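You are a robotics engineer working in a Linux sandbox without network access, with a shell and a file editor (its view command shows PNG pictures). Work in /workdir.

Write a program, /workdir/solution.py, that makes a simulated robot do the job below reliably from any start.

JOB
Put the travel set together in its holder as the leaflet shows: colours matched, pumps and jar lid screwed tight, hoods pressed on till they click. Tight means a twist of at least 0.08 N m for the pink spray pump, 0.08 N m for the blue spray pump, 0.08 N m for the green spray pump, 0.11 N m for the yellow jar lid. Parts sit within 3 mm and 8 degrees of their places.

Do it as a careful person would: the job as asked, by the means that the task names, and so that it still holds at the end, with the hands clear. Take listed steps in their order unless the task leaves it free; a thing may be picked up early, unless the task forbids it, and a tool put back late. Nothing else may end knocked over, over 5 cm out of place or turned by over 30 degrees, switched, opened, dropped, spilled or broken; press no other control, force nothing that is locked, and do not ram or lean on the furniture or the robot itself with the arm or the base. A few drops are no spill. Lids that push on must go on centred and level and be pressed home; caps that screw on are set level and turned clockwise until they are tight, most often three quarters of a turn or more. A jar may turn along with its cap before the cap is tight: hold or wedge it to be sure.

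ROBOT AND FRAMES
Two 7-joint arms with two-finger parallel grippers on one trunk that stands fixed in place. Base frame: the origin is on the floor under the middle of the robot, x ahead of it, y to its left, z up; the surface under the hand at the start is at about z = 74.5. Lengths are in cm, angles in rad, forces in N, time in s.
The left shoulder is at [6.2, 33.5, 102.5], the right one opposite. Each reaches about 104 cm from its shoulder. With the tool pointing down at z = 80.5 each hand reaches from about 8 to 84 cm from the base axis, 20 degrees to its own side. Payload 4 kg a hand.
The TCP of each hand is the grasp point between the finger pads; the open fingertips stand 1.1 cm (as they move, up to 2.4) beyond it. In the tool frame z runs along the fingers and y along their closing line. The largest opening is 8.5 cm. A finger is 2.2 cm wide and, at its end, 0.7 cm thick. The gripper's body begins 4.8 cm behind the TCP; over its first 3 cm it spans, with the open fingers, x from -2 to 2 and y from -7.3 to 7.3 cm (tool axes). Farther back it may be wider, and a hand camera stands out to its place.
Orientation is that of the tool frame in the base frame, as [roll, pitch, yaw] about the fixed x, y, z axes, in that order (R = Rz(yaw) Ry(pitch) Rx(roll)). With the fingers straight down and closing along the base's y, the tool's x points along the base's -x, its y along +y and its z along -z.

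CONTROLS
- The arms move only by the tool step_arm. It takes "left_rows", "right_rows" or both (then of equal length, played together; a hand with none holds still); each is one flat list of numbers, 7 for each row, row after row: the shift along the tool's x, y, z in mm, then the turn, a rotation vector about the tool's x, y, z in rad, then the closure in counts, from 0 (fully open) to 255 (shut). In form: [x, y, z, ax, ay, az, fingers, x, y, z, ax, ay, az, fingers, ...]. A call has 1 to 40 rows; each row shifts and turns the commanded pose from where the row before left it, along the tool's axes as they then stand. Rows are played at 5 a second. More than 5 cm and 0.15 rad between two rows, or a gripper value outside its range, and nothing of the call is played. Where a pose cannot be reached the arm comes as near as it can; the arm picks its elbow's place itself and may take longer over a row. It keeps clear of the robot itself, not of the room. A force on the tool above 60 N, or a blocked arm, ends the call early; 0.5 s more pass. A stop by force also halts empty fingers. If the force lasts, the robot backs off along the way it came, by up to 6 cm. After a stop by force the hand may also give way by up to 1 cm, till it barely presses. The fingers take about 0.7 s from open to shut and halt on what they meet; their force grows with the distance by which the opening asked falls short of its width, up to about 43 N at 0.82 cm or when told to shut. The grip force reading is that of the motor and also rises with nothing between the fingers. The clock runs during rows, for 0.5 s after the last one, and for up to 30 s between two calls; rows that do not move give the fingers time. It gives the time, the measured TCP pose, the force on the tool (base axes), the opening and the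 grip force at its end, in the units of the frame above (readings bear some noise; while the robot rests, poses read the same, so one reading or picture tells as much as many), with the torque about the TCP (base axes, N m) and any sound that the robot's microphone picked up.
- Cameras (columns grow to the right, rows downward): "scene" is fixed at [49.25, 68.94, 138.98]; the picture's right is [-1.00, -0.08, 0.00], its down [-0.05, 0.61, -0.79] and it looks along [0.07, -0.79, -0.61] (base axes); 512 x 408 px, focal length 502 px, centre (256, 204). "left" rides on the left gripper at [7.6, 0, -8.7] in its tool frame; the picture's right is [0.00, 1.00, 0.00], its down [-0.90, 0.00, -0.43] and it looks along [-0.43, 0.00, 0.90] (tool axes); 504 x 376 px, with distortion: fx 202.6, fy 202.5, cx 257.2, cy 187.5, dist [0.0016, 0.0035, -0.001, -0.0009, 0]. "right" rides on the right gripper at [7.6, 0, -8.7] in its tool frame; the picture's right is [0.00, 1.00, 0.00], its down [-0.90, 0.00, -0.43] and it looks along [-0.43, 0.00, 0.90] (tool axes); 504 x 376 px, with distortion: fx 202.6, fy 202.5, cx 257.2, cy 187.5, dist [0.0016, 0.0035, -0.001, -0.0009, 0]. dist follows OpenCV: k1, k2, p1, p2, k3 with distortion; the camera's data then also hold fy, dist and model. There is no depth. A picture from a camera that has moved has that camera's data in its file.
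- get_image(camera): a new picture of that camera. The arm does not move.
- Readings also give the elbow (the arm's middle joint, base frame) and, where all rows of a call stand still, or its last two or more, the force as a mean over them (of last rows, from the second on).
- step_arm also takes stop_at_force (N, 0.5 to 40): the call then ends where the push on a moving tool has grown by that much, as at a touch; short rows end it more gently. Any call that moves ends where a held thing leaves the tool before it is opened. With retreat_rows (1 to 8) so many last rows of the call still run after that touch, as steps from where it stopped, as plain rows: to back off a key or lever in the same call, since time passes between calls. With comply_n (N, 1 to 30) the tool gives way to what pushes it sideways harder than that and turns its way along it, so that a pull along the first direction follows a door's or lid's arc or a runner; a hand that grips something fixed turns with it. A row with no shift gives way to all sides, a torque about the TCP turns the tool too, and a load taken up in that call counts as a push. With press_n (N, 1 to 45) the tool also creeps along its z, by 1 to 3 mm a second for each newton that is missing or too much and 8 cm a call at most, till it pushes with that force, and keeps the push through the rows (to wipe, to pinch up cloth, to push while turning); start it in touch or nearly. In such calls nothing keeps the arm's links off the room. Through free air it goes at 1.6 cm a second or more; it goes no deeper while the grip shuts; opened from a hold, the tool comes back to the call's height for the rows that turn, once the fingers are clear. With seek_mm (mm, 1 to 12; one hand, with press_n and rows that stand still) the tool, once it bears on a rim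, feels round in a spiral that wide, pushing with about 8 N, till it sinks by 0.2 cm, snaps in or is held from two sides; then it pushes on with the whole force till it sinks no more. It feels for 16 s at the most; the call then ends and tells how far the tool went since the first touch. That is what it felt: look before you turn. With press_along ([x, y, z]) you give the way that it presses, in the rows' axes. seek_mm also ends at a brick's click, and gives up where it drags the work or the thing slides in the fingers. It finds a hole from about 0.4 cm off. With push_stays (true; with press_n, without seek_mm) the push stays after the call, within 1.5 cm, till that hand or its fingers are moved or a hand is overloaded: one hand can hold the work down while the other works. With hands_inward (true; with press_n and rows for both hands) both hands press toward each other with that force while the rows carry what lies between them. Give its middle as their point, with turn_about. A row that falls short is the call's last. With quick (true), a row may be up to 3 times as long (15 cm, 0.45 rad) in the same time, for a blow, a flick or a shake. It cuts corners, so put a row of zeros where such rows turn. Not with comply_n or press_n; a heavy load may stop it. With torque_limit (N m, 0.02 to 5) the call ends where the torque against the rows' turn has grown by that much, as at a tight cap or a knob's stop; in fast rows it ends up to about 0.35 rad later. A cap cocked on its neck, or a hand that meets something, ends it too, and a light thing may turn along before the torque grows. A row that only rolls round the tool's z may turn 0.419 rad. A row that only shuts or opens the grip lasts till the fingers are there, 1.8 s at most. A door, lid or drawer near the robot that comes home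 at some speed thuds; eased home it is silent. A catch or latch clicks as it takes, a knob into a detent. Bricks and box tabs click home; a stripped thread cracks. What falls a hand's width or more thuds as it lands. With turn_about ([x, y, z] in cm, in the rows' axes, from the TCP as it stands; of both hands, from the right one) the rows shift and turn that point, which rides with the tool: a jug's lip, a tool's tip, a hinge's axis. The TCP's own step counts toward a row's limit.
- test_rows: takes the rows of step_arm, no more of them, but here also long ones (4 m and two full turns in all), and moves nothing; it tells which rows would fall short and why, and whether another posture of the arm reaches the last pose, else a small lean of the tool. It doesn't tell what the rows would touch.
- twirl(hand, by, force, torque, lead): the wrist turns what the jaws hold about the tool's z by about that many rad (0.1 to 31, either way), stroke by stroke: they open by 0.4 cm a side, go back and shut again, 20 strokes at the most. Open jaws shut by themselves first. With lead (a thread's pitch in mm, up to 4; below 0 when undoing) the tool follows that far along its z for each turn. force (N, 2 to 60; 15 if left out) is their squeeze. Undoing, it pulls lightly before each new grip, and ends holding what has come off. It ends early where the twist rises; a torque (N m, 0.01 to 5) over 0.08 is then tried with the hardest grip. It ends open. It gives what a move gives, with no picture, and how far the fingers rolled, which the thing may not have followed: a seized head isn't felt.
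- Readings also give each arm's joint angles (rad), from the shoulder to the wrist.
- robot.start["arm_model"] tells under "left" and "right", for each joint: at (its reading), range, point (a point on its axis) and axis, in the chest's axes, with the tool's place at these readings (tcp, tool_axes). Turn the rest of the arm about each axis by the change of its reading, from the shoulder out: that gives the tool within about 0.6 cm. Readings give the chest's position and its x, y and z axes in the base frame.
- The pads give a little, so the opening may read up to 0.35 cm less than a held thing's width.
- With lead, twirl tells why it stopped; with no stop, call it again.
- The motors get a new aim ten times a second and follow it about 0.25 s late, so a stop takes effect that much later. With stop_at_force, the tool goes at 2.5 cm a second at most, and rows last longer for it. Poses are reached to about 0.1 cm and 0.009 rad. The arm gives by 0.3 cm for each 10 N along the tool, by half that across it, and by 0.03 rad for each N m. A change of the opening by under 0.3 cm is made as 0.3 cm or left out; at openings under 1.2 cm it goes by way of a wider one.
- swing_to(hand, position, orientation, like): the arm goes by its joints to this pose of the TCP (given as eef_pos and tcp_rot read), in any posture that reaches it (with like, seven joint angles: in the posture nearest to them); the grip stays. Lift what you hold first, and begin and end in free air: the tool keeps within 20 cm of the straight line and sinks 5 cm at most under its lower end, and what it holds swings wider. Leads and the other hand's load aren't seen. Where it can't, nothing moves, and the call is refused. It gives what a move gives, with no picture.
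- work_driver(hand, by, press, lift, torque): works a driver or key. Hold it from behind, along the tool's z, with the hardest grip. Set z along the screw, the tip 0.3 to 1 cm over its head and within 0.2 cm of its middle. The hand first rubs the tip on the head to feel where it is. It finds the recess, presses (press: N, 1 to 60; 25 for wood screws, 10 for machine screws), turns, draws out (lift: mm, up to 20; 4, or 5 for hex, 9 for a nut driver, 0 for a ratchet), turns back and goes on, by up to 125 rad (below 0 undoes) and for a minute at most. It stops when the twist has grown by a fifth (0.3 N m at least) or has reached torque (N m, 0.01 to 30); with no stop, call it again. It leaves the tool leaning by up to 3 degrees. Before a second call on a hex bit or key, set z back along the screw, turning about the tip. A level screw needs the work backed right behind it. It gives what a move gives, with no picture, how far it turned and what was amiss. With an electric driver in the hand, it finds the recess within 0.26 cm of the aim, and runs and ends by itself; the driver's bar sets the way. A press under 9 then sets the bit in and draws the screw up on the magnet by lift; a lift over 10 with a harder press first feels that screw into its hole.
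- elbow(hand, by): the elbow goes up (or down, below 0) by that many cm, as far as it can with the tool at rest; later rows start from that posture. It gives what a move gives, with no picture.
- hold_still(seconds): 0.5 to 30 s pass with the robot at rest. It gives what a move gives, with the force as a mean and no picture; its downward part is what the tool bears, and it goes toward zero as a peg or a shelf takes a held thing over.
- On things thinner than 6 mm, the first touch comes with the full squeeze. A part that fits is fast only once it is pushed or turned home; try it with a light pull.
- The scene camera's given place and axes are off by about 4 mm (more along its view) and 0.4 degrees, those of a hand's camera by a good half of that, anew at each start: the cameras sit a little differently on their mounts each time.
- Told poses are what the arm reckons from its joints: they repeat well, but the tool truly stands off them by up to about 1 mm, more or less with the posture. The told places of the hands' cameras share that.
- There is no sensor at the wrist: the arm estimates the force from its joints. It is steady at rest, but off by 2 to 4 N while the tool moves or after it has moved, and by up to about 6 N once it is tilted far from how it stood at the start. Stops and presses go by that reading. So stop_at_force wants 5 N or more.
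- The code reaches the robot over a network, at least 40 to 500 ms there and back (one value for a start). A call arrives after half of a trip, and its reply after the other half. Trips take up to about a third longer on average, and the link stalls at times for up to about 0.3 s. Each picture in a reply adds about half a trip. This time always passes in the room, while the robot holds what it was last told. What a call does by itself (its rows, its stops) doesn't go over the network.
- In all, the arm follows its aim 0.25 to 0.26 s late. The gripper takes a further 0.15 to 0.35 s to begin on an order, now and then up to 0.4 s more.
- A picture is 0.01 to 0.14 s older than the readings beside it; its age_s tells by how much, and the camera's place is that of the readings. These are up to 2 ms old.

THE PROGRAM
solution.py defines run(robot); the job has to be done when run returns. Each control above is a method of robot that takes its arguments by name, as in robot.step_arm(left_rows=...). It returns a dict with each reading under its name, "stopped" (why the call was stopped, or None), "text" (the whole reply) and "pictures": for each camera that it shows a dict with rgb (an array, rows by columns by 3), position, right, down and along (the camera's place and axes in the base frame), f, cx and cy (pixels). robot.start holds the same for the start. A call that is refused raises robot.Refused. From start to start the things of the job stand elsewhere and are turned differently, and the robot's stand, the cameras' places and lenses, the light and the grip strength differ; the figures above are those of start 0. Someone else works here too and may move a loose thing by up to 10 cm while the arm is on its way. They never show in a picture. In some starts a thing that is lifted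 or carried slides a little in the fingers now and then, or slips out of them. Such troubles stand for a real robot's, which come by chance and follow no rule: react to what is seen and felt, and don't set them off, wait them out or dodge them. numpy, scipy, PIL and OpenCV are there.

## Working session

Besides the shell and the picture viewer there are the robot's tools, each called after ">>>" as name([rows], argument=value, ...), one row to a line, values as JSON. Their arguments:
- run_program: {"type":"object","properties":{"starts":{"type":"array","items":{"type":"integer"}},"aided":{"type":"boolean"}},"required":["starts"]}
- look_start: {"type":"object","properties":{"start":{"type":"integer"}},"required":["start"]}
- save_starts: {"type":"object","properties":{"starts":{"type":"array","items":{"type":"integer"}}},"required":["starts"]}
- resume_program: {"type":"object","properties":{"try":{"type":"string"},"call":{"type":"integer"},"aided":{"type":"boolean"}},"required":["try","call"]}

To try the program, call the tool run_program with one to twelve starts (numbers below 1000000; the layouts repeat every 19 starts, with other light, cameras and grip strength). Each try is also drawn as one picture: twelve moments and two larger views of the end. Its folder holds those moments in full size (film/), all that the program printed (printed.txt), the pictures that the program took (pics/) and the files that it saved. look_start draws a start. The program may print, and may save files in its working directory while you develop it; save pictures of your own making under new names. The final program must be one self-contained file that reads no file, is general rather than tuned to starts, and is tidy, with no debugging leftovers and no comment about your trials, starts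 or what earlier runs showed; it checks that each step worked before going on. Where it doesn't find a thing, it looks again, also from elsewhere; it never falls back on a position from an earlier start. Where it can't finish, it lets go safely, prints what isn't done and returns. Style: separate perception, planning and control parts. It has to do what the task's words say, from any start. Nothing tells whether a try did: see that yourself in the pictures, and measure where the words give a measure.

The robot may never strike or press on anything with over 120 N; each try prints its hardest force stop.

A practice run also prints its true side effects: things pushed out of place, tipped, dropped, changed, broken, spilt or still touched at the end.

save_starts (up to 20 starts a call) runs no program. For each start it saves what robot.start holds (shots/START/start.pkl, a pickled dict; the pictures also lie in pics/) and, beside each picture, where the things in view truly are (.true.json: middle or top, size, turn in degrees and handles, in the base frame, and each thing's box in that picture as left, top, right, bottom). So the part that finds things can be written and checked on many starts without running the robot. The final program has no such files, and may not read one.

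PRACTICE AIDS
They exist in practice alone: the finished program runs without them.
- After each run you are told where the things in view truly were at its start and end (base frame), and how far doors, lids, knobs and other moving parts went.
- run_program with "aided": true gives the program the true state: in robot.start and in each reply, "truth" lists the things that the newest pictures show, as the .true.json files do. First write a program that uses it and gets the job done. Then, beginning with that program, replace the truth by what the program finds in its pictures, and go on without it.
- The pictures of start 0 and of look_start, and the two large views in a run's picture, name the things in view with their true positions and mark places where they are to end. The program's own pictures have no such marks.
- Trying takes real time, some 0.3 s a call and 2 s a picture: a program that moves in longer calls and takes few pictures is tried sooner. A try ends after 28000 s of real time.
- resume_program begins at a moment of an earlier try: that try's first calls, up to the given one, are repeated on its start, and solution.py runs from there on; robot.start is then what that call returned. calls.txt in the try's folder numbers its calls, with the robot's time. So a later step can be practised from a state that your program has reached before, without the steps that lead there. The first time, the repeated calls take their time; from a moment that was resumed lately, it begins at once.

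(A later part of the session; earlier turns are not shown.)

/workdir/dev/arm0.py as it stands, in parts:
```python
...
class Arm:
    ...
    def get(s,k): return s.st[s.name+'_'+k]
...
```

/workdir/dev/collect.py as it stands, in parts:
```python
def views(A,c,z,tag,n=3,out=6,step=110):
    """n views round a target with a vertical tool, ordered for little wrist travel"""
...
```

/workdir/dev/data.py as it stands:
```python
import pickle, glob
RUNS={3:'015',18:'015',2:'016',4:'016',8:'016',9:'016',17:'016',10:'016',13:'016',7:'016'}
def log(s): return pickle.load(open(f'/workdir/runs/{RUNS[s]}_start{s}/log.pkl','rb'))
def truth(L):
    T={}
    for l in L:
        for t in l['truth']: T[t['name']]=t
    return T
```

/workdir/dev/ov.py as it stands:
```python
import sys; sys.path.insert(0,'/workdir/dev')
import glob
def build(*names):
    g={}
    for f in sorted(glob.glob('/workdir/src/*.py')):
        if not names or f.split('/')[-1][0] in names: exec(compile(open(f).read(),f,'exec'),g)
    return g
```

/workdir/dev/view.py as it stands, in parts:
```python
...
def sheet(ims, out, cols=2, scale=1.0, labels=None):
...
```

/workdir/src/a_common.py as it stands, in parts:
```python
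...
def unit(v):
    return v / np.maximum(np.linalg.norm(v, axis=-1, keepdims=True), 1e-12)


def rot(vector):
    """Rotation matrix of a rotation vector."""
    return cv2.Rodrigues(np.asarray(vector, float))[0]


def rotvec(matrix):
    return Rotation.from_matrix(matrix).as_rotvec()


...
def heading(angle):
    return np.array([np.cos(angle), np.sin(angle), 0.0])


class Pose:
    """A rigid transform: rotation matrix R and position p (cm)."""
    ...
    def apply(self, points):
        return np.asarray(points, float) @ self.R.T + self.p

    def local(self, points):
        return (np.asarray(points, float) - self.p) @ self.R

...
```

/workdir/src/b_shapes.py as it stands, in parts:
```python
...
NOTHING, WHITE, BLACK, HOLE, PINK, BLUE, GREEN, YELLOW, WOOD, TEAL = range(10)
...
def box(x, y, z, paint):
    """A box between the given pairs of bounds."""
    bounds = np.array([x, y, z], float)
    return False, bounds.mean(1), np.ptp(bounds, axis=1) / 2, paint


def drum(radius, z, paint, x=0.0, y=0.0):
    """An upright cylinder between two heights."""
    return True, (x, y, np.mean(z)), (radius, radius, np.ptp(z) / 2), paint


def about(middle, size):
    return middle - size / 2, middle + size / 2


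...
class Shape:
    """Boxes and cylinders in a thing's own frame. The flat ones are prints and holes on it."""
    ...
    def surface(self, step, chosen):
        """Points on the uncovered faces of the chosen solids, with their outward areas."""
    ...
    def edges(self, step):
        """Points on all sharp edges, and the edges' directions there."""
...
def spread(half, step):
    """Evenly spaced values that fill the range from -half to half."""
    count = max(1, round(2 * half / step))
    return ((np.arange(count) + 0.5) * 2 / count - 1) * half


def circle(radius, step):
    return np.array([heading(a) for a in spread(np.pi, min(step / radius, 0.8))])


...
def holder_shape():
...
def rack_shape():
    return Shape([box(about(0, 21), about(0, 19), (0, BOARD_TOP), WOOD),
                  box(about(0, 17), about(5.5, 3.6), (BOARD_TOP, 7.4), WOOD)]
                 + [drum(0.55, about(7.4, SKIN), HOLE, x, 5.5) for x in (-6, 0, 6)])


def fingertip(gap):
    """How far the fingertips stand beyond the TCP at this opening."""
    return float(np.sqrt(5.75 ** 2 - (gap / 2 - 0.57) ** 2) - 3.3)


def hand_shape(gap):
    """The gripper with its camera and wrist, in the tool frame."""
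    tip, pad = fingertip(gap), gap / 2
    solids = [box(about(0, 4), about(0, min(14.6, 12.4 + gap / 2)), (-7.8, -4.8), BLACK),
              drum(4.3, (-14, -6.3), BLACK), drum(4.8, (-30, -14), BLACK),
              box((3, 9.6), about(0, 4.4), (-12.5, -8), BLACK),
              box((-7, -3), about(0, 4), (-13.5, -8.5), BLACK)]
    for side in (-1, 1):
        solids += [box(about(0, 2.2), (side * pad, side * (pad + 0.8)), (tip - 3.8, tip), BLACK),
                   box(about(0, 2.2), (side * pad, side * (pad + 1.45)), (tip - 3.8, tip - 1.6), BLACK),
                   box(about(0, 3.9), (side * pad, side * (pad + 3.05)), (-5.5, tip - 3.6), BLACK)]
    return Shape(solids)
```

View /workdir/tmp/a.png

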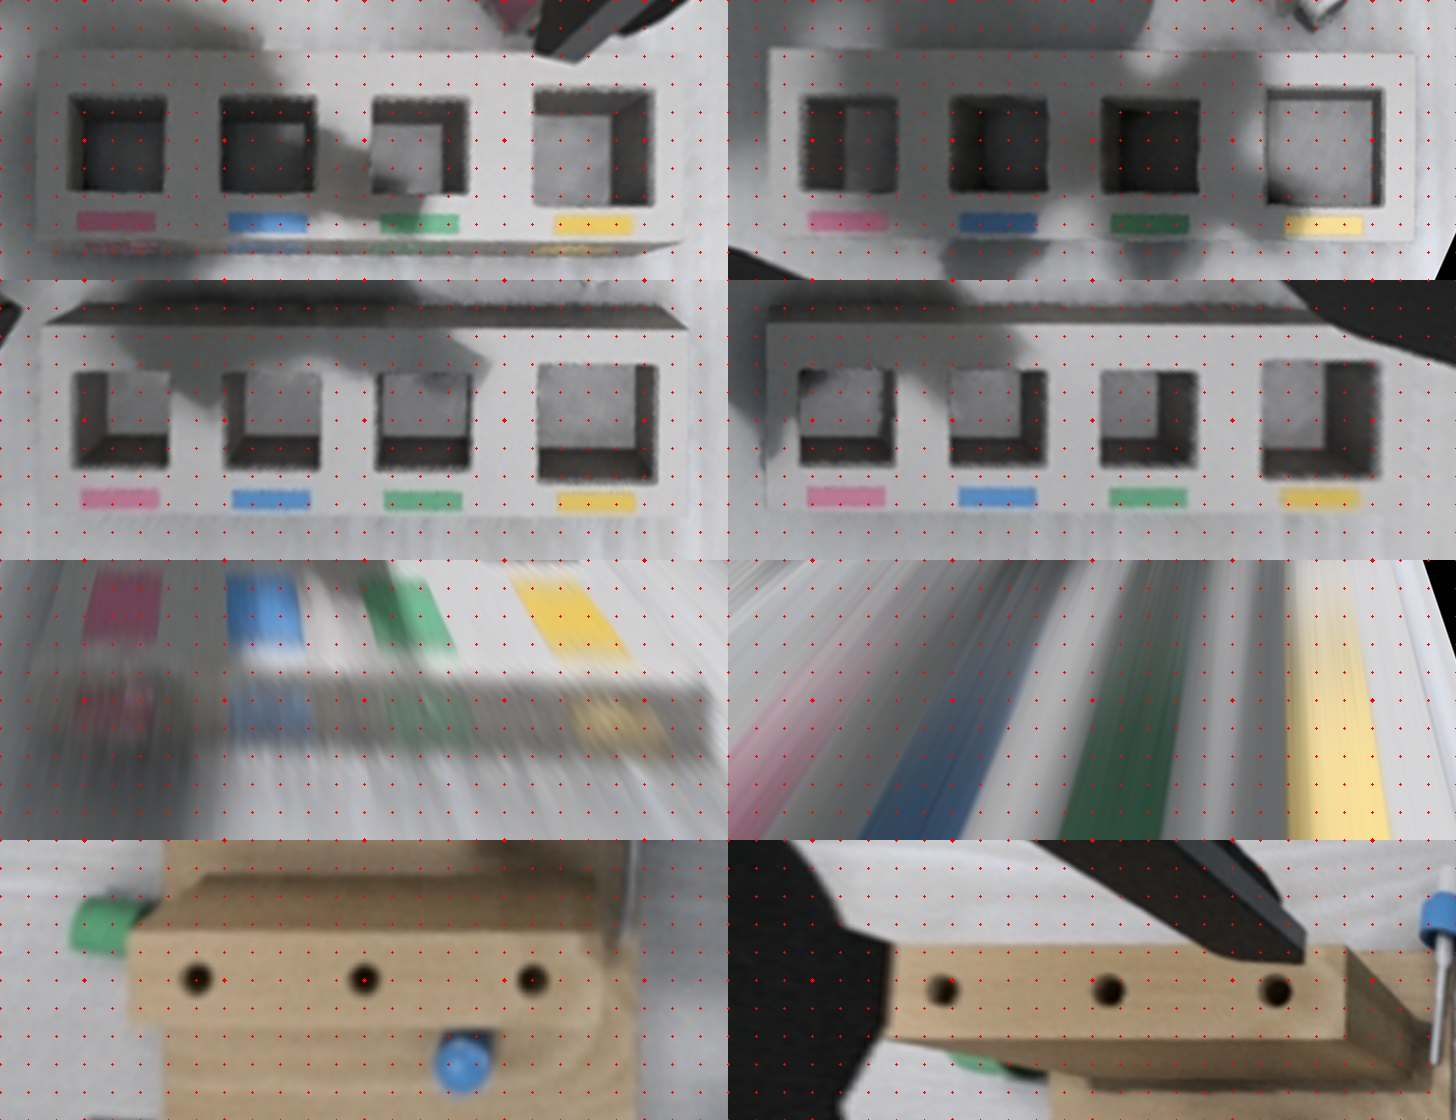

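```bash
cd /workdir && sed -i 's/about(5.5, 3.6)/about(5, 3.5)/; s/HOLE, x, 5.5)/HOLE, x, 5)/' src/b_shapes.py && cat > src/c1_view.py <<'E'
# ======================================================================== perception: pictures

OPPONENT = np.array([[1, -1, 0] / np.sqrt(2), [1, 1, -2] / np.sqrt(6)], np.float32)
HUES = [(WOOD, 42, 74, 0.27), (YELLOW, 70, 100, 0.42), (YELLOW, 64, 100, 0.6),
        (PINK, -25, 38, 0.2), (GREEN, 125, 192, 0.2), (TEAL, 192, 226, 0.25),
        (BLUE, 226, 265, 0.27)]


def white_balanced(rgb):
    """The picture with the most common near-grey made neutral."""
    pixels = rgb[::4, ::4].reshape(-1, 3) + 1.0
    pixels = pixels[(pixels.mean(1) > 60) & (pixels.max(1) < 250)]
    tints, grey = np.log(pixels / pixels.mean(1, keepdims=True)), np.zeros(3)
    for radius in (0.2, 0.12, 0.08, 0.05):
        near = np.linalg.norm(tints - grey, axis=1) < radius
        if near.sum() > 100:
            grey = np.median(tints[near], axis=0)
    return np.clip(rgb / np.exp(grey), 0, 255).astype(np.uint8)


def classify(rgb):
    """The paint of each pixel, by hue and saturation."""
    smooth = cv2.GaussianBlur(rgb.astype(np.float32), (0, 0), 0.7)
    light = smooth.mean(2)
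    chroma = smooth @ OPPONENT.T / (light[..., None] + 3)
    hue = np.degrees(np.arctan2(chroma[..., 1], chroma[..., 0]))
    saturation = np.linalg.norm(chroma, axis=2)
    paints = np.where(light < 30, BLACK, WHITE).astype(np.uint8)
    for paint, first, last, least in HUES:
        paints[((hue - first) % 360 < last - first) & (saturation > least)
               & (saturation * light > 7)] = paint
    return paints


class Camera:
    """A hand's camera. The correction takes its told pose to its true one."""

    def __init__(self):
        self.correction = Pose()


class View:
    """An undistorted picture with its camera, and the hand that took it."""

    def __init__(self, picture, camera, tool, gap):
        self.camera, self.tool, self.gap = camera, tool, gap
        self.told = Pose(np.column_stack([picture[k] for k in ("right", "down", "along")]),
                         picture["position"])
        self.lens = np.array([[picture["f"], 0, picture["cx"]],
                              [0, picture.get("fy", picture["f"]), picture["cy"]], [0, 0, 1]])
        rgb = cv2.undistort(picture["rgb"], self.lens, np.array(picture.get("dist", [0.0] * 5)))
        self.rgb = white_balanced(rgb)
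        self.paints = classify(self.rgb)
        self.size = np.array(self.paints.shape[::-1])
        self.hide_hand()

    def hide_hand(self):
        coarse = self.size // 4
        _, paints = cast([(hand_shape(self.gap, fingers_only=True), self.tool)], self.pose.p,
                         self.rays(pixel_grid((0, 0), coarse) * 4 + 1.5))
        hidden = (paints != NOTHING).reshape(coarse[::-1]).astype(np.uint8) * 255
        hidden = cv2.resize(hidden, tuple(self.size), interpolation=cv2.INTER_LINEAR) > 64
        hidden[:2], hidden[-2:], hidden[:, :2], hidden[:, -2:] = True, True, True, True
        self.paints[cv2.dilate(hidden.astype(np.uint8), np.ones((5, 5))) > 0] = NOTHING

    @property
    def pose(self):
        return self.told @ self.camera.correction

    def project(self, points):
        seen = self.pose.local(points) @ self.lens.T
        return seen[..., :2] / np.maximum(seen[..., 2:], 1e-3)

    def rays(self, pixels):
        plane = (pixels - self.lens[:2, 2]) / np.diag(self.lens)[:2]
        return unit(np.concatenate([plane, np.ones_like(plane[..., :1])], -1)) @ self.pose.R.T

    def paints_at(self, pixels):
        column, row = np.moveaxis(np.clip(np.rint(pixels), 0, self.size - 1).astype(int), -1, 0)
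        return self.paints[row, column]

    def sees(self, points):
        return self.paints_at(self.project(points)) != NOTHING

    def scale_at(self, point):
        """Pixels per cm."""
        return self.lens[0, 0] / np.linalg.norm(point - self.pose.p)

    def blobs(self, paint, least=8):
        """The middle and the area of each patch of a paint."""
        _, _, stats, middles = cv2.connectedComponentsWithStats((self.paints == paint).view(np.uint8))
        keep = stats[1:, cv2.CC_STAT_AREA] >= least
        return middles[1:][keep], stats[1:, cv2.CC_STAT_AREA][keep]

    def streaks(self, width):
        """How much each pixel stands out as part of a thin bright or dark line (0 to 1)."""
        blue = np.log(cv2.GaussianBlur(self.rgb[..., 2].astype(np.float32), (0, 0), 0.7) + 15)
        kernel = np.ones((2 * int(width / 2) + 3,) * 2, np.uint8)
        bright, dark = (cv2.morphologyEx(blue, way, kernel) for way in (cv2.MORPH_TOPHAT, cv2.MORPH_BLACKHAT))
        return np.clip((bright + 0.7 * dark - 0.04) / 0.2, 0, 1)


def pixel_grid(corner, size):
    return np.stack(np.meshgrid(np.arange(size[0]), np.arange(size[1])), -1).reshape(-1, 2) + corner


def sample(image, pixels):
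    """Bilinear lookup at a 2-D array of pixel positions."""
    return cv2.remap(image, pixels.astype(np.float32), None, cv2.INTER_LINEAR)


def cast(bodies, eye, rays):
    """Depth and paint of what each ray meets first among (shape, pose) pairs."""
    depths, paints = np.full(len(rays), np.inf), np.full(len(rays), NOTHING)
    for shape, pose in bodies:
        middle = pose.apply(shape.middle) - eye
        near = np.flatnonzero(middle @ middle - np.maximum(rays @ middle, 0) ** 2 < shape.radius ** 2)
        if len(near):
            depth, paint = shape.cast(pose.local(eye), rays[near] @ pose.R)
            nearer = depth < depths[near]
            depths[near[nearer]], paints[near[nearer]] = depth[nearer], paint[nearer]
    return depths, paints
E
python3 - <<'E'
import re
p='/workdir/src/b_shapes.py'; s=open(p).read()
a=s.index('def hand_shape')
s=s[:a]+'''def hand_shape(gap, fingers_only=False):
    """The gripper with its camera and wrist, in the tool frame."""
    tip, pad = fingertip(gap), gap / 2
    solids = [box(about(0, 4), about(0, min(14.6, 12.4 + gap / 2)), (-7.8, -4.8), BLACK)]
    for side in (-1, 1):
        solids += [box(about(0, 2.2), (side * pad, side * (pad + 0.8)), (tip - 3.8, tip), BLACK),
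                   box(about(0, 2.2), (side * pad, side * (pad + 1.45)), (tip - 3.8, tip - 1.6), BLACK),
                   box(about(0, 3.9), (side * pad, side * (pad + 3.05)), (-5.5, tip - 3.6), BLACK)]
    if not fingers_only:
        solids += [drum(4.3, (-14, -6.3), BLACK), drum(4.8, (-30, -14), BLACK),
                   box((3, 9.6), about(0, 4.4), (-12.5, -8), BLACK),
                   box((-7, -3), about(0, 4), (-13.5, -8.5), BLACK)]
    return Shape(solids)
'''
open(p,'w').write(s)
E
cat >> dev/ov.py <<'E'
import numpy as np, cv2
PAL=np.array([[0,0,60],[200,200,200],[0,0,0],[60,60,60],[255,60,160],[0,80,255],[0,220,0],[255,255,0],[150,100,40],[0,170,170]],np.uint8)
def mkviews(G,L,cams=None):
    cams=cams or {h:G['Camera']() for h in('left','right')}
    V=[]
    for l in L:
        h=l['cam']; r=l['read']
        if h=='scene': continue
        v=G['View'](l['pic'],cams[h],G['Pose'](G['Rotation'].from_euler('xyz',r[h+'_tcp_rot']).as_matrix(),r[h+'_eef_pos']),r[h+'_finger_gap'])
        v.tag=l['tag']; v.hand=h; V.append(v)
    return V,cams
E
cat > /tmp/a.py <<'E'
import sys,time; sys.path.insert(0,'dev')
from data import *; from view import *
from ov import *
G=build('a','b','c'); globals().update(G)
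ims=[]
for s,ks in((2,(1,9)),(18,(0,5)),(17,(13,5)),(9,(9,7))):
    L=log(s); t=time.time(); V,_=mkviews(G,[L[k] for k in ks]); print(time.time()-t)
    for v in V:
        im=v.rgb.copy(); e=cv2.Canny((v.paints==0).astype(np.uint8)*255,10,20)>0; im[e]=(255,0,0)
        ims+=[im,PAL[v.paints]]
sheet(ims,'tmp/a.png',cols=4,scale=0.8)
E
python3 /tmp/a.py
```

```text
0.07950806617736816
0.0780937671661377
0.06902074813842773
0.0684208869934082
```

View /workdir/tmp/a.png

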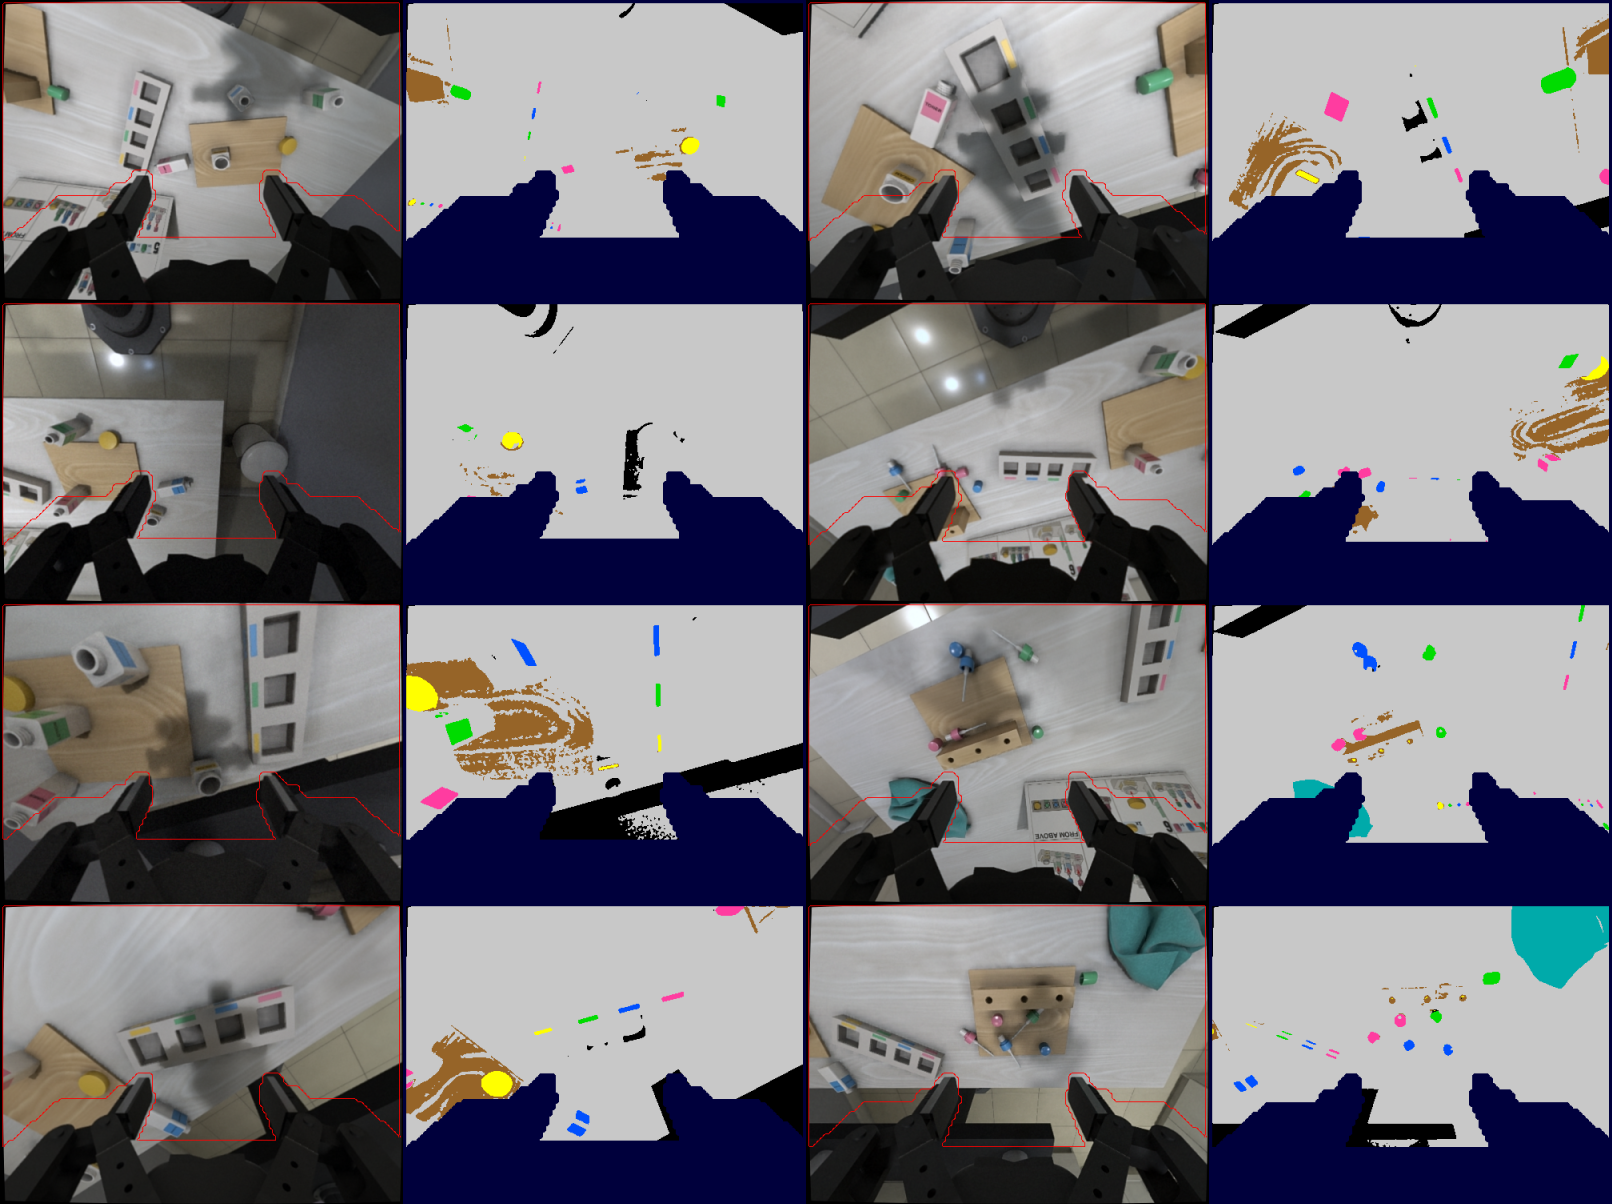

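```bash
cd /workdir && cat > /tmp/a.py <<'E'
import sys,time; sys.path.insert(0,'dev')
from data import *; from view import *
from ov import *
G=build('a','b','c'); globals().update(G)
S={}
for s in RUNS:
    L=log(s); T=truth(L); V,_=mkviews(G,L[:8]+L[8::2])
    def tp(n,o): t=T[n]; return np.r_[t['centre'][:2],t['foot_top_z'][0]]+np.array(o)@rot(Z*np.radians(t['yaw'])).T
    for v in V:
        sm=cv2.GaussianBlur(v.rgb.astype(np.float32),(0,0),0.7)
        def add(k,P):
            P=np.atleast_2d(P); uv=v.project(P); ok=v.sees(P)&(np.linalg.norm(P-v.pose.p,axis=1)<45)
            if ok.any():
                c=sample(sm,uv[ok][None])[0]; l=c.mean(1); ch=c@OPPONENT.T/(l[:,None]+3)
                S.setdefault(k,[]).append(np.c_[np.degrees(np.arctan2(ch[:,1],ch[:,0])),np.linalg.norm(ch,axis=1),l])
        for n,t in T.items():
            if n.endswith(('hood','lid')): add(n,t['centre'])
        for p,x in POCKETS.items(): add('label '+COLOUR_NAMES[p],tp('travel set holder',[x,-2.8,2.6]))
        add('board',tp('bottle board',[[x,y,.8] for x in(-8,-4,0,4,8) for y in(-6,0,6)]))
        add('block top',tp('pump rack',[[x,5,7.4] for x in(-3,3)]))
        if pose_ok:=rot(Z*np.radians(T['pump rack']['yaw']))[:,1]@(v.pose.p-tp('pump rack',[0,0,0]))<-3: add('block side',tp('pump rack',[[x,3.25,5] for x in(-6,-3,0,3,6)]))
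        add('towel',T['teal face towel']['centre']) if 'teal face towel' in T else 0
        add('floor',[[5+x,y,74.5] for x in (0,5) for y in(-40,-30,30,40)])
        if v.tag=='yellow travel jar' and T[v.tag]['tilt']==0:
            for k in range(4):
                d=heading(k*np.pi/2); P=tp(v.tag,[2*d+2.4*Z+o*np.cross(d,Z) for o in(-1.2,0,1.2)]); n=tp(v.tag,d)-tp(v.tag,0*d)
                if n@unit(v.pose.p-P[1])>0.3: add('jar label',P)
np.set_printoptions(suppress=True,linewidth=200)
for k,a in S.items():
    a=np.vstack(a); q=[5,15,50,85,95]
    h=a[:,0]%360 if 'pink' not in k else a[:,0]
    print(f'{k:16s}',len(a),np.percentile(h,q).round(),np.percentile(a[:,1],q).round(2),np.percentile(a[:,2],q).round())
E
python3 /tmp/a.py
```

```text
board            1450 [63. 65. 66. 68. 77.] [0.06 0.22 0.25 0.28 0.31] [ 59.  78. 122. 145. 156.]
yellow jar lid   102 [75. 76. 77. 78. 78.] [0.36 0.46 0.58 0.62 0.63] [ 73.  88. 133. 161. 169.]
label pink       111 [ 7.  8. 10. 12. 14.] [0.13 0.19 0.26 0.31 0.34] [ 85. 110. 152. 174. 184.]
label blue       116 [239. 240. 241. 242. 243.] [0.21 0.28 0.4  0.51 0.55] [ 79. 109. 140. 164. 170.]
label green      113 [168. 171. 174. 176. 177.] [0.12 0.18 0.25 0.33 0.35] [ 75.  98. 134. 157. 168.]
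label yellow     96 [74. 75. 76. 77. 78.] [0.22 0.31 0.41 0.5  0.56] [ 77. 101. 162. 185. 196.]
pink pump hood   99 [-0.  7. 11. 17. 50.] [0.13 0.23 0.33 0.38 0.4 ] [ 74.  97. 131. 171. 213.]
blue pump hood   94 [238. 239. 240. 242. 242.] [0.33 0.39 0.5  0.58 0.6 ] [ 67.  85. 127. 152. 164.]
green pump hood  95 [121. 167. 174. 178. 185.] [0.14 0.22 0.32 0.37 0.4 ] [ 69.  87. 117. 148. 185.]
block side       187 [61. 62. 63. 65. 66.] [0.3  0.34 0.36 0.4  0.41] [ 67.  71.  79.  93. 103.]
block top        141 [65. 65. 67. 68. 69.] [0.22 0.24 0.25 0.28 0.3 ] [ 84. 105. 140. 166. 176.]
towel            15 [211. 211. 213. 214. 214.] [0.25 0.3  0.34 0.43 0.5 ] [ 50.  80.  97. 117. 133.]
floor            68 [ 49. 210. 255. 268. 279.] [0.01 0.02 0.05 0.08 0.09] [17. 21. 34. 63. 75.]
jar label        27 [68. 69. 72. 74. 74.] [0.18 0.19 0.4  0.56 0.64] [41. 47. 62. 93. 99.]
```

```bash
cd /workdir && python3 - <<'E'
p='/workdir/src/c1_view.py'; s=open(p).read()
a=s.index('HUES = '); b=s.index('def white_balanced')
s=s[:a]+'''HUES = [(WOOD, 50, 78, 0.15), (YELLOW, 71, 95, 0.33), (YELLOW, 67, 95, 0.46),
        (PINK, -25, 35, 0.14), (GREEN, 135, 192, 0.14), (TEAL, 195, 226, 0.2),
        (BLUE, 226, 260, 0.2)]


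'''+s[b:]
s=s.replace('saturation * light > 7','saturation * light > 6')
open(p,'w').write(s)
E
cat > src/c2_fit.py <<'E'
# ======================================================================== perception: model fitting

class Model:
    """A shape with the sample points by which it is compared with pictures."""

    def __init__(self, shape, step=0.4):
        self.shape, self.step = shape, step
        self.edges = shape.edges(step * 0.75)
        self.patches = {paint: shape.surface(step, shape.paint == paint)
                        for paint in set(shape.paint) if paint >= PINK}
        points, areas = map(np.vstack, zip(*self.patches.values()))
        self.anchor = np.average(points, axis=0, weights=np.linalg.norm(areas, axis=1))
        tube = np.flatnonzero(shape.round & (shape.half[:, 0] < 0.3))
        self.tube = [shape.centre[i] + np.outer(spread(shape.half[i, 2], step), Z) for i in tube]


class Evidence:
    """Rates many poses at once by how much of a model's colour the views show, in square cm."""

    def __init__(self, model, views, others, near, reach):
        self.model, self.layers = model, []
        for view in views:
            maps = self.maps(view, others, near, reach)
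            self.layers.append((view.pose, view.lens @ view.pose.R.T, maps))

    def maps(self, view, others, near, reach):
        covered = np.zeros(view.paints.shape, np.uint8)
        middle, span = view.project(near), reach * view.scale_at(near) * 1.5
        low, high = (np.clip(middle + way * span, 0, view.size).astype(int) // 2 for way in (-1, 1))
        if others and np.all(high > low):
            rays = view.rays(pixel_grid(low, high - low) * 2 + 0.5)
            depths, paints = cast(others, view.pose.p, rays)
            ahead = ((depths < np.linalg.norm(near - view.pose.p) - 0.5)
                     & (view.pose.p[2] + np.minimum(depths, 999) * rays[:, 2] > near[2] - 0.3))
            taken = np.isin(paints, list(self.model.patches))
            patch = (ahead | taken).reshape((high - low)[::-1]).repeat(2, 0).repeat(2, 1)
            covered[2 * low[1]:2 * high[1], 2 * low[0]:2 * high[0]] = patch
        known = (view.paints != NOTHING) & (cv2.dilate(covered, np.ones((3, 3))) == 0)
        against = np.where(view.paints == BLACK, -0.4, -1.0)
        maps = {paint: np.where(view.paints == paint, 1.0, against) for paint in self.model.patches}
        if self.model.tube:
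            maps[WHITE] = view.streaks(0.5 * view.scale_at(near)) * (view.paints == WHITE)
        return {paint: cv2.GaussianBlur((value * known).astype(np.float32), (0, 0), 0.7)
                for paint, value in maps.items()}

    def __call__(self, turns, places):
        total = np.zeros(len(places))
        for camera, lens, maps in self.layers:
            eyes = np.einsum("nj,njk->nk", camera.p - places, turns)
            matrices, origins = (lens @ turns).transpose(0, 2, 1), (places - camera.p) @ lens.T

            def lookup(paint, points):
                seen = points @ matrices + origins[:, None]
                return sample(maps[paint], seen[..., :2] / np.maximum(seen[..., 2:], 1e-3))

            for paint, (points, areas) in self.model.patches.items():
                facing = np.maximum(eyes @ areas.T - (points * areas).sum(1), 0)
                total += (facing * lookup(paint, points)).sum(1) / np.linalg.norm(eyes, axis=1)
            for points in self.model.tube:
                total += 2.0 * lookup(WHITE, points).mean(1)
        return total / max(len(self.layers), 1)


def climb(evidence, turns, near, stride, swing, random):
    """Improves all the given orientations by random steps. Returns the best poses, best first."""
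    anchor = evidence.model.anchor
    middles = near + random.normal(size=(len(turns), 3)) * stride * 0.5

    def rate(turns, middles):
        return evidence(turns, middles - turns @ anchor)

    scores = rate(turns, middles)
    for shrink in np.geomspace(1, 0.07, 48):
        size = shrink * random.uniform(0.2, 1, (len(turns), 1))
        twist = random.normal(size=middles.shape) * swing * size * random.integers(0, 2, size.shape)
        new_turns = Rotation.from_rotvec(twist).as_matrix() @ turns
        new_middles = middles + random.normal(size=middles.shape) * stride * size
        new_scores = rate(new_turns, new_middles)
        better = new_scores > scores
        turns = np.where(better[:, None, None], new_turns, turns)
        middles = np.where(better[:, None], new_middles, middles)
        scores = np.maximum(scores, new_scores)
        order = np.argsort(-scores)[:max(24, round(len(scores) * 0.96))]
        turns, middles, scores = turns[order], middles[order], scores[order]
    return [Pose(turn, middle - turn @ anchor) for turn, middle in zip(turns, middles)]


class Outline:
    """The edges of a model that one view shows, each matched with an edge in the picture."""

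    def __init__(self, model, pose, view, others, reach):
        self.view = view
        self.predict(model, pose, others)
        self.offsets, self.strengths = np.zeros((2, len(self.points)))
        if len(self.points):
            self.match(reach)

    def predict(self, model, pose, others):
        view, bodies = self.view, [(model.shape, pose)] + others
        eye = view.pose.p
        flanks = model.shape.flanks(pose.local(eye), model.step * 0.75)
        points, tangents = map(np.vstack, zip(model.edges, flanks))
        points, tangents = pose.apply(points), tangents @ pose.R.T
        pixels, rays = view.project(points), unit(points - eye)
        normals = unit(view.project(points + 0.02 * tangents) - pixels)[:, ::-1] * (1, -1)
        keep = np.abs((rays * tangents).sum(1)) < 0.93
        for side in (-2, 2):
            keep &= view.paints_at(pixels + side * normals) != NOTHING
        keep[keep] = cast(bodies, eye, rays[keep])[0] > np.linalg.norm(points - eye, axis=1)[keep] - 0.08
        points, pixels, normals = points[keep], pixels[keep], normals[keep]
        before, after = (cast(bodies, eye, view.rays(pixels + side * normals))[1] for side in (-1.2, 1.2))
        own = np.isin(np.arange(TEAL + 1), list(model.patches) + [HOLE])
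        flip = own[after] & (~own[before] | (after == HOLE))
        inner, outer = np.where(flip, after, before), np.where(flip, before, after)
        keep = (inner != outer) | (inner <= WHITE) | (inner == WOOD)
        self.points, self.pixels = points[keep], pixels[keep]
        self.normals = np.where(flip[:, None], -normals, normals)[keep]
        self.paints = np.where(own[inner] & (inner != outer), inner, WHITE)[keep]
        self.coloured = self.paints >= PINK

    def match(self, reach):
        steps = np.arange(-reach - 2, reach + 2.1, 0.5)
        lines = self.pixels[:, None] + steps[:, None] * self.normals[:, None]
        along = self.normals[:, None, ::-1] * (1, -1)
        profiles = np.mean([sample(self.view.rgb, lines + k * along) for k in (-1, 0, 1)], axis=0)
        light = profiles.mean((1, 2))[:, None] + 10
        slope = (profiles[:, 6:-2] - profiles[:, 2:-6]) / light[..., None]
        inside = self.view.paints_at(lines) == self.paints[:, None]
        leaves = (inside[:, :-8] * 1.0 + inside[:, 2:-6] + inside[:, 4:-4]) / 3 * ~inside[:, 8:]
        colour = np.linalg.norm(slope @ OPPONENT.T, axis=2)
        plain = np.where(self.paints[:, None] == HOLE, np.maximum(slope.mean(2), 0), np.abs(slope.mean(2)))
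        response = np.where(self.coloured[:, None], colour, plain)
        steps = steps[4:-4]
        peak = np.zeros(response.shape, bool)
        peak[:, 1:-1] = (response[:, 1:-1] >= response[:, :-2]) & (response[:, 1:-1] > response[:, 2:])
        merit = np.minimum(response, 0.3) * peak * np.where(self.coloured[:, None], leaves > 0, 1)
        best = np.clip(np.argmax(merit * np.exp(-(steps / reach) ** 2), axis=1), 1, len(steps) - 2)
        rows = np.arange(len(best))
        left, middle, right = (response[rows, best + k] for k in (-1, 0, 1))
        fraction = np.clip((right - left) / np.maximum(4 * middle - 2 * left - 2 * right, 1e-6), -0.5, 0.5)
        self.offsets = steps[best] + 0.5 * fraction
        self.strengths = np.clip((merit[rows, best] - 0.02) / np.where(self.coloured, 0.05, 0.12), 0, 1)

    def support(self, tolerance=1.2):
        """How well each edge point is borne out by the picture (0 to 1)."""
        return self.strengths / (1 + (self.offsets / tolerance) ** 4)

    def equations(self, pivot, tolerance):
        """Weighted offsets and their derivatives by the thing's and by the camera's motion."""
        camera = self.view.pose
        seen = camera.local(self.points)
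        across = self.normals * np.diag(self.view.lens)[:2] / seen[:, 2:]
        slope = np.column_stack([across, -(across * seen[:, :2]).sum(1) / seen[:, 2]])
        in_room = slope @ camera.R.T
        weights = np.sqrt(self.support(tolerance) * np.where(self.paints == WHITE, 0.3, 1.0))[:, None]
        return (weights[:, 0] * self.offsets,
                weights * np.hstack([np.cross(self.points - pivot, in_room), in_room]),
                -weights * np.hstack([np.cross(seen, slope), slope]))


FREE = np.array([0.5, 0.5, 0.5, 1.0, 1.0, 1.0])
FLAT = np.array([1e-4, 1e-4, 0.5, 1.0, 1.0, 1e-3])
MOUNT = np.array([0.005, 0.005, 0.005, 0.2, 0.2, 0.3])
PIXEL_DOUBT = 1.5


def refine(model, pose, views, others, doubt=FREE, frame=np.eye(3), calibrate=(),
           reaches=(5, 4, 3, 2.5, 2.5, 2)):
    """Moves a pose till the model's edges lie on those in the views.

    doubt is how far the pose may be off (three turns, three shifts, along the axes of frame).
    The cameras named in calibrate are corrected along with it.
    """
    start, axes = pose, np.kron(np.eye(2), frame.T)
    prior = np.diag(1 / np.concatenate([doubt] + [MOUNT] * len(calibrate)))
    prior[:6, :6] = prior[:6, :6] @ axes
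    for reach in reaches:
        pivot = pose.apply(model.anchor)
        drift = [rotvec(pose.R @ start.R.T), pivot - start.apply(model.anchor)]
        drift += [part for c in calibrate for part in (rotvec(c.correction.R), c.correction.p)]
        matrix, target = [prior * PIXEL_DOUBT], [-prior @ np.concatenate(drift) * PIXEL_DOUBT]
        for view in views:
            offsets, by_thing, by_camera = Outline(model, pose, view, others, reach).equations(pivot, reach / 2)
            matrix.append(np.hstack([by_thing] + [by_camera * (c is view.camera) for c in calibrate]))
            target.append(offsets)
        step = np.linalg.lstsq(np.vstack(matrix), np.concatenate(target), rcond=None)[0].reshape(-1, 2, 3)
        turn = rot(step[0, 0])
        pose = Pose(turn @ pose.R, pivot + step[0, 1] + turn @ (pose.p - pivot))
        for camera, (twist, shift) in zip(calibrate, step[1:]):
            camera.correction = camera.correction @ Pose(rot(twist), shift)
    return pose


def edge_support(model, pose, views, others):
    """The share of coloured and of plain edge points that the views bear out, and the former's count."""
    outlines = [Outline(model, pose, view, others, 2.5) for view in views]
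    support = np.concatenate([outline.support() for outline in outlines])
    coloured = np.concatenate([outline.coloured for outline in outlines])
    return (support[coloured].sum() / max(coloured.sum(), 1),
            support[~coloured].sum() / max((~coloured).sum(), 1), int(coloured.sum()))
E
cat >> dev/ov.py <<'E'
def overlay(G,v,model,pose,others=(),half=45,sc=4,c=None):
    o=G['Outline'](model,pose,v,list(others),2.5)
    c=v.project(pose.apply(model.shape.middle) if c is None else c); x0,y0=np.clip(np.round(c).astype(int),0,[503,375])-half
    im=np.pad(v.rgb,((half+1,half+1),(half+1,half+1),(0,0)))[y0+half+1:y0+3*half+1,x0+half+1:x0+3*half+1]
    im=cv2.resize(im,None,fx=sc,fy=sc,interpolation=cv2.INTER_CUBIC)
    im=np.clip(im*(140/max(60,np.percentile(im,75))),0,255).astype(np.uint8)
    for p,s,k in zip(o.pixels,o.support(),o.paints):
        q=((p-[x0,y0]+0.5)*sc-0.5)*16
        cv2.circle(im,(int(q[0]),int(q[1])),10,(255,0,0) if s<0.4 else ((0,255,255) if k==1 else (255,255,255)),-1,cv2.LINE_AA,4)
    return im
def tpose(G,t): return G['Pose'](G['rot'](G['Z']*np.radians(t['yaw'])),np.r_[t['centre'][:2],t['foot_top_z'][0]])
E
cat > /tmp/a.py <<'E'
import sys,time; sys.path.insert(0,'dev')
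from data import *; from view import *
from ov import *
G=build('a','b','c'); globals().update(G)
np.set_printoptions(suppress=True,linewidth=200,precision=2)
M=Model(holder_shape()); ims=[]; CAL={}
for s in RUNS:
    L=log(s); T=truth(L); V,cams=mkviews(G,[l for l in L if l['tag'] in('survey','travel set holder')])
    P0=tpose(G,T['travel set holder']); out=[]
    for h in cams:
        t=time.time()
        vs=[v for v in V if v.hand==h and v.sees(P0.p)]
        P=refine(M,P0,vs,[],FLAT,calibrate=[cams[h]],reaches=(6,5,4,3,3,2.5,2,2))
        c=cams[h].correction; CAL[s,h]=(c.R,c.p)
        print(s,h,len(vs),'dp',(P.p-P0.p)*10,'dyaw',round(np.degrees(P.yaw-P0.yaw),2),'cam',np.degrees(rotvec(c.R)),c.p*10,np.array(edge_support(M,P,vs,[])),round(time.time()-t,2))
        if s in(2,18) : ims+=[overlay(G,vs[-2],M,P,half=130,sc=3)]
pickle.dump(CAL,open('tmp/cal.pkl','wb'))
sheet(ims,'tmp/a.png',cols=2)
E
python3 /tmp/a.py
```

```text
3 left 8 dp [-1.3  -0.85 -0.  ] dyaw -0.5 cam [-0.08 -0.15  0.44] [ 0.8  -0.36 -1.33] [  0.81   0.83 771.  ] 0.25
3 right 8 dp [-1.18 -0.88 -0.  ] dyaw -0.49 cam [-0.24 -0.02 -0.08] [1.75 0.98 1.04] [   0.82    0.84 1138.  ] 0.26
18 left 7 dp [-0.97 -2.45 -0.  ] dyaw -0.22 cam [-0.02  0.29 -0.35] [-0.22  0.27 -3.44] [  0.79   0.82 581.  ] 0.19
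18 right 8 dp [ 0.41 -1.99 -0.  ] dyaw -0.19 cam [ 0.01  0.12 -0.1 ] [ 0.64  0.31 -2.09] [  0.76   0.85 770.  ] 0.25
2 left 8 dp [-1.49 -1.18 -0.  ] dyaw -0.38 cam [-0.32  0.17  0.03] [-1.2  -0.47  0.46] [  0.83   0.83 810.  ] 0.26
2 right 8 dp [-1.09 -1.74 -0.  ] dyaw -0.48 cam [-0.42  0.02  0.1 ] [1.39 2.52 1.32] [   0.82    0.84 1081.  ] 0.26
4 left 7 dp [-0.71  1.07 -0.  ] dyaw -0.23 cam [0.04 0.05 0.  ] [ 2.98 -1.38 -1.91] [  0.93   0.86 547.  ] 0.19
4 right 8 dp [-1.31  1.15 -0.  ] dyaw -0.24 cam [-0.04  0.05 -0.03] [-0.51 -1.65  3.63] [  0.77   0.84 681.  ] 0.21
8 left 8 dp [ 0.6  0.8 -0. ] dyaw -0.31 cam [-0.21  0.24  0.09] [-0.04 -0.14  3.09] [   0.84    0.82 1043.  ] 0.26
8 right 8 dp [ 0.87 -0.63 -0.  ] dyaw -0.32 cam [ 0.18 -0.04 -0.02] [-2.17 -1.16  0.15] [  0.91   0.83 784.  ] 0.25
9 left 8 dp [-0.18 -0.87 -0.  ] dyaw -0.54 cam [0.08 0.07 0.38] [-0.05  0.3  -3.95] [  0.82   0.87 724.  ] 0.25
9 right 8 dp [ 0.32  0.13 -0.  ] dyaw -0.32 cam [-0.06 -0.02 -0.14] [-0.45  0.75 -2.84] [  0.86   0.85 898.  ] 0.25
17 left 7 dp [ 0.61 -1.16 -0.  ] dyaw 0.26 cam [-0.1   0.03 -0.07] [-0.75  0.17 -4.65] [  0.82   0.83 884.  ] 0.24
17 right 7 dp [ 0.96 -1.91 -0.  ] dyaw 0.24 cam [-0.02  0.29 -0.12] [-0.91 -1.92 -0.83] [  0.82   0.86 551.  ] 0.19
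10 left 8 dp [-1.04  1.21 -0.  ] dyaw 0.5 cam [-0.03  0.18 -0.31] [-0.32  0.35 -3.91] [  0.88   0.81 765.  ] 0.24
10 right 8 dp [-0.82  0.32 -0.  ] dyaw 0.37 cam [-0.17 -0.04 -0.13] [ 0.05  0.71 -1.75] [   0.88    0.85 1050.  ] 0.25
13 left 8 dp [-1.04  0.25 -0.  ] dyaw -0.14 cam [-0.06  0.18  0.1 ] [1.32 0.47 1.36] [  0.86   0.83 689.  ] 0.23
13 right 8 dp [ 0.03  0.88 -0.  ] dyaw -0.02 cam [-0.29  0.15  0.13] [-1.08 -1.1  -1.02] [  0.88   0.79 942.  ] 0.25
7 left 7 dp [ 0.4  -0.42 -0.  ] dyaw 0.46 cam [-0.05 -0.24 -0.18] [-1.59 -2.04  1.45] [  0.91   0.85 875.  ] 0.23
7 right 8 dp [-0.73 -0.01 -0.  ] dyaw 0.36 cam [ 0.17 -0.09  0.11] [ 0.09 -0.38 -0.37] [  0.95   0.84 757.  ] 0.25
```

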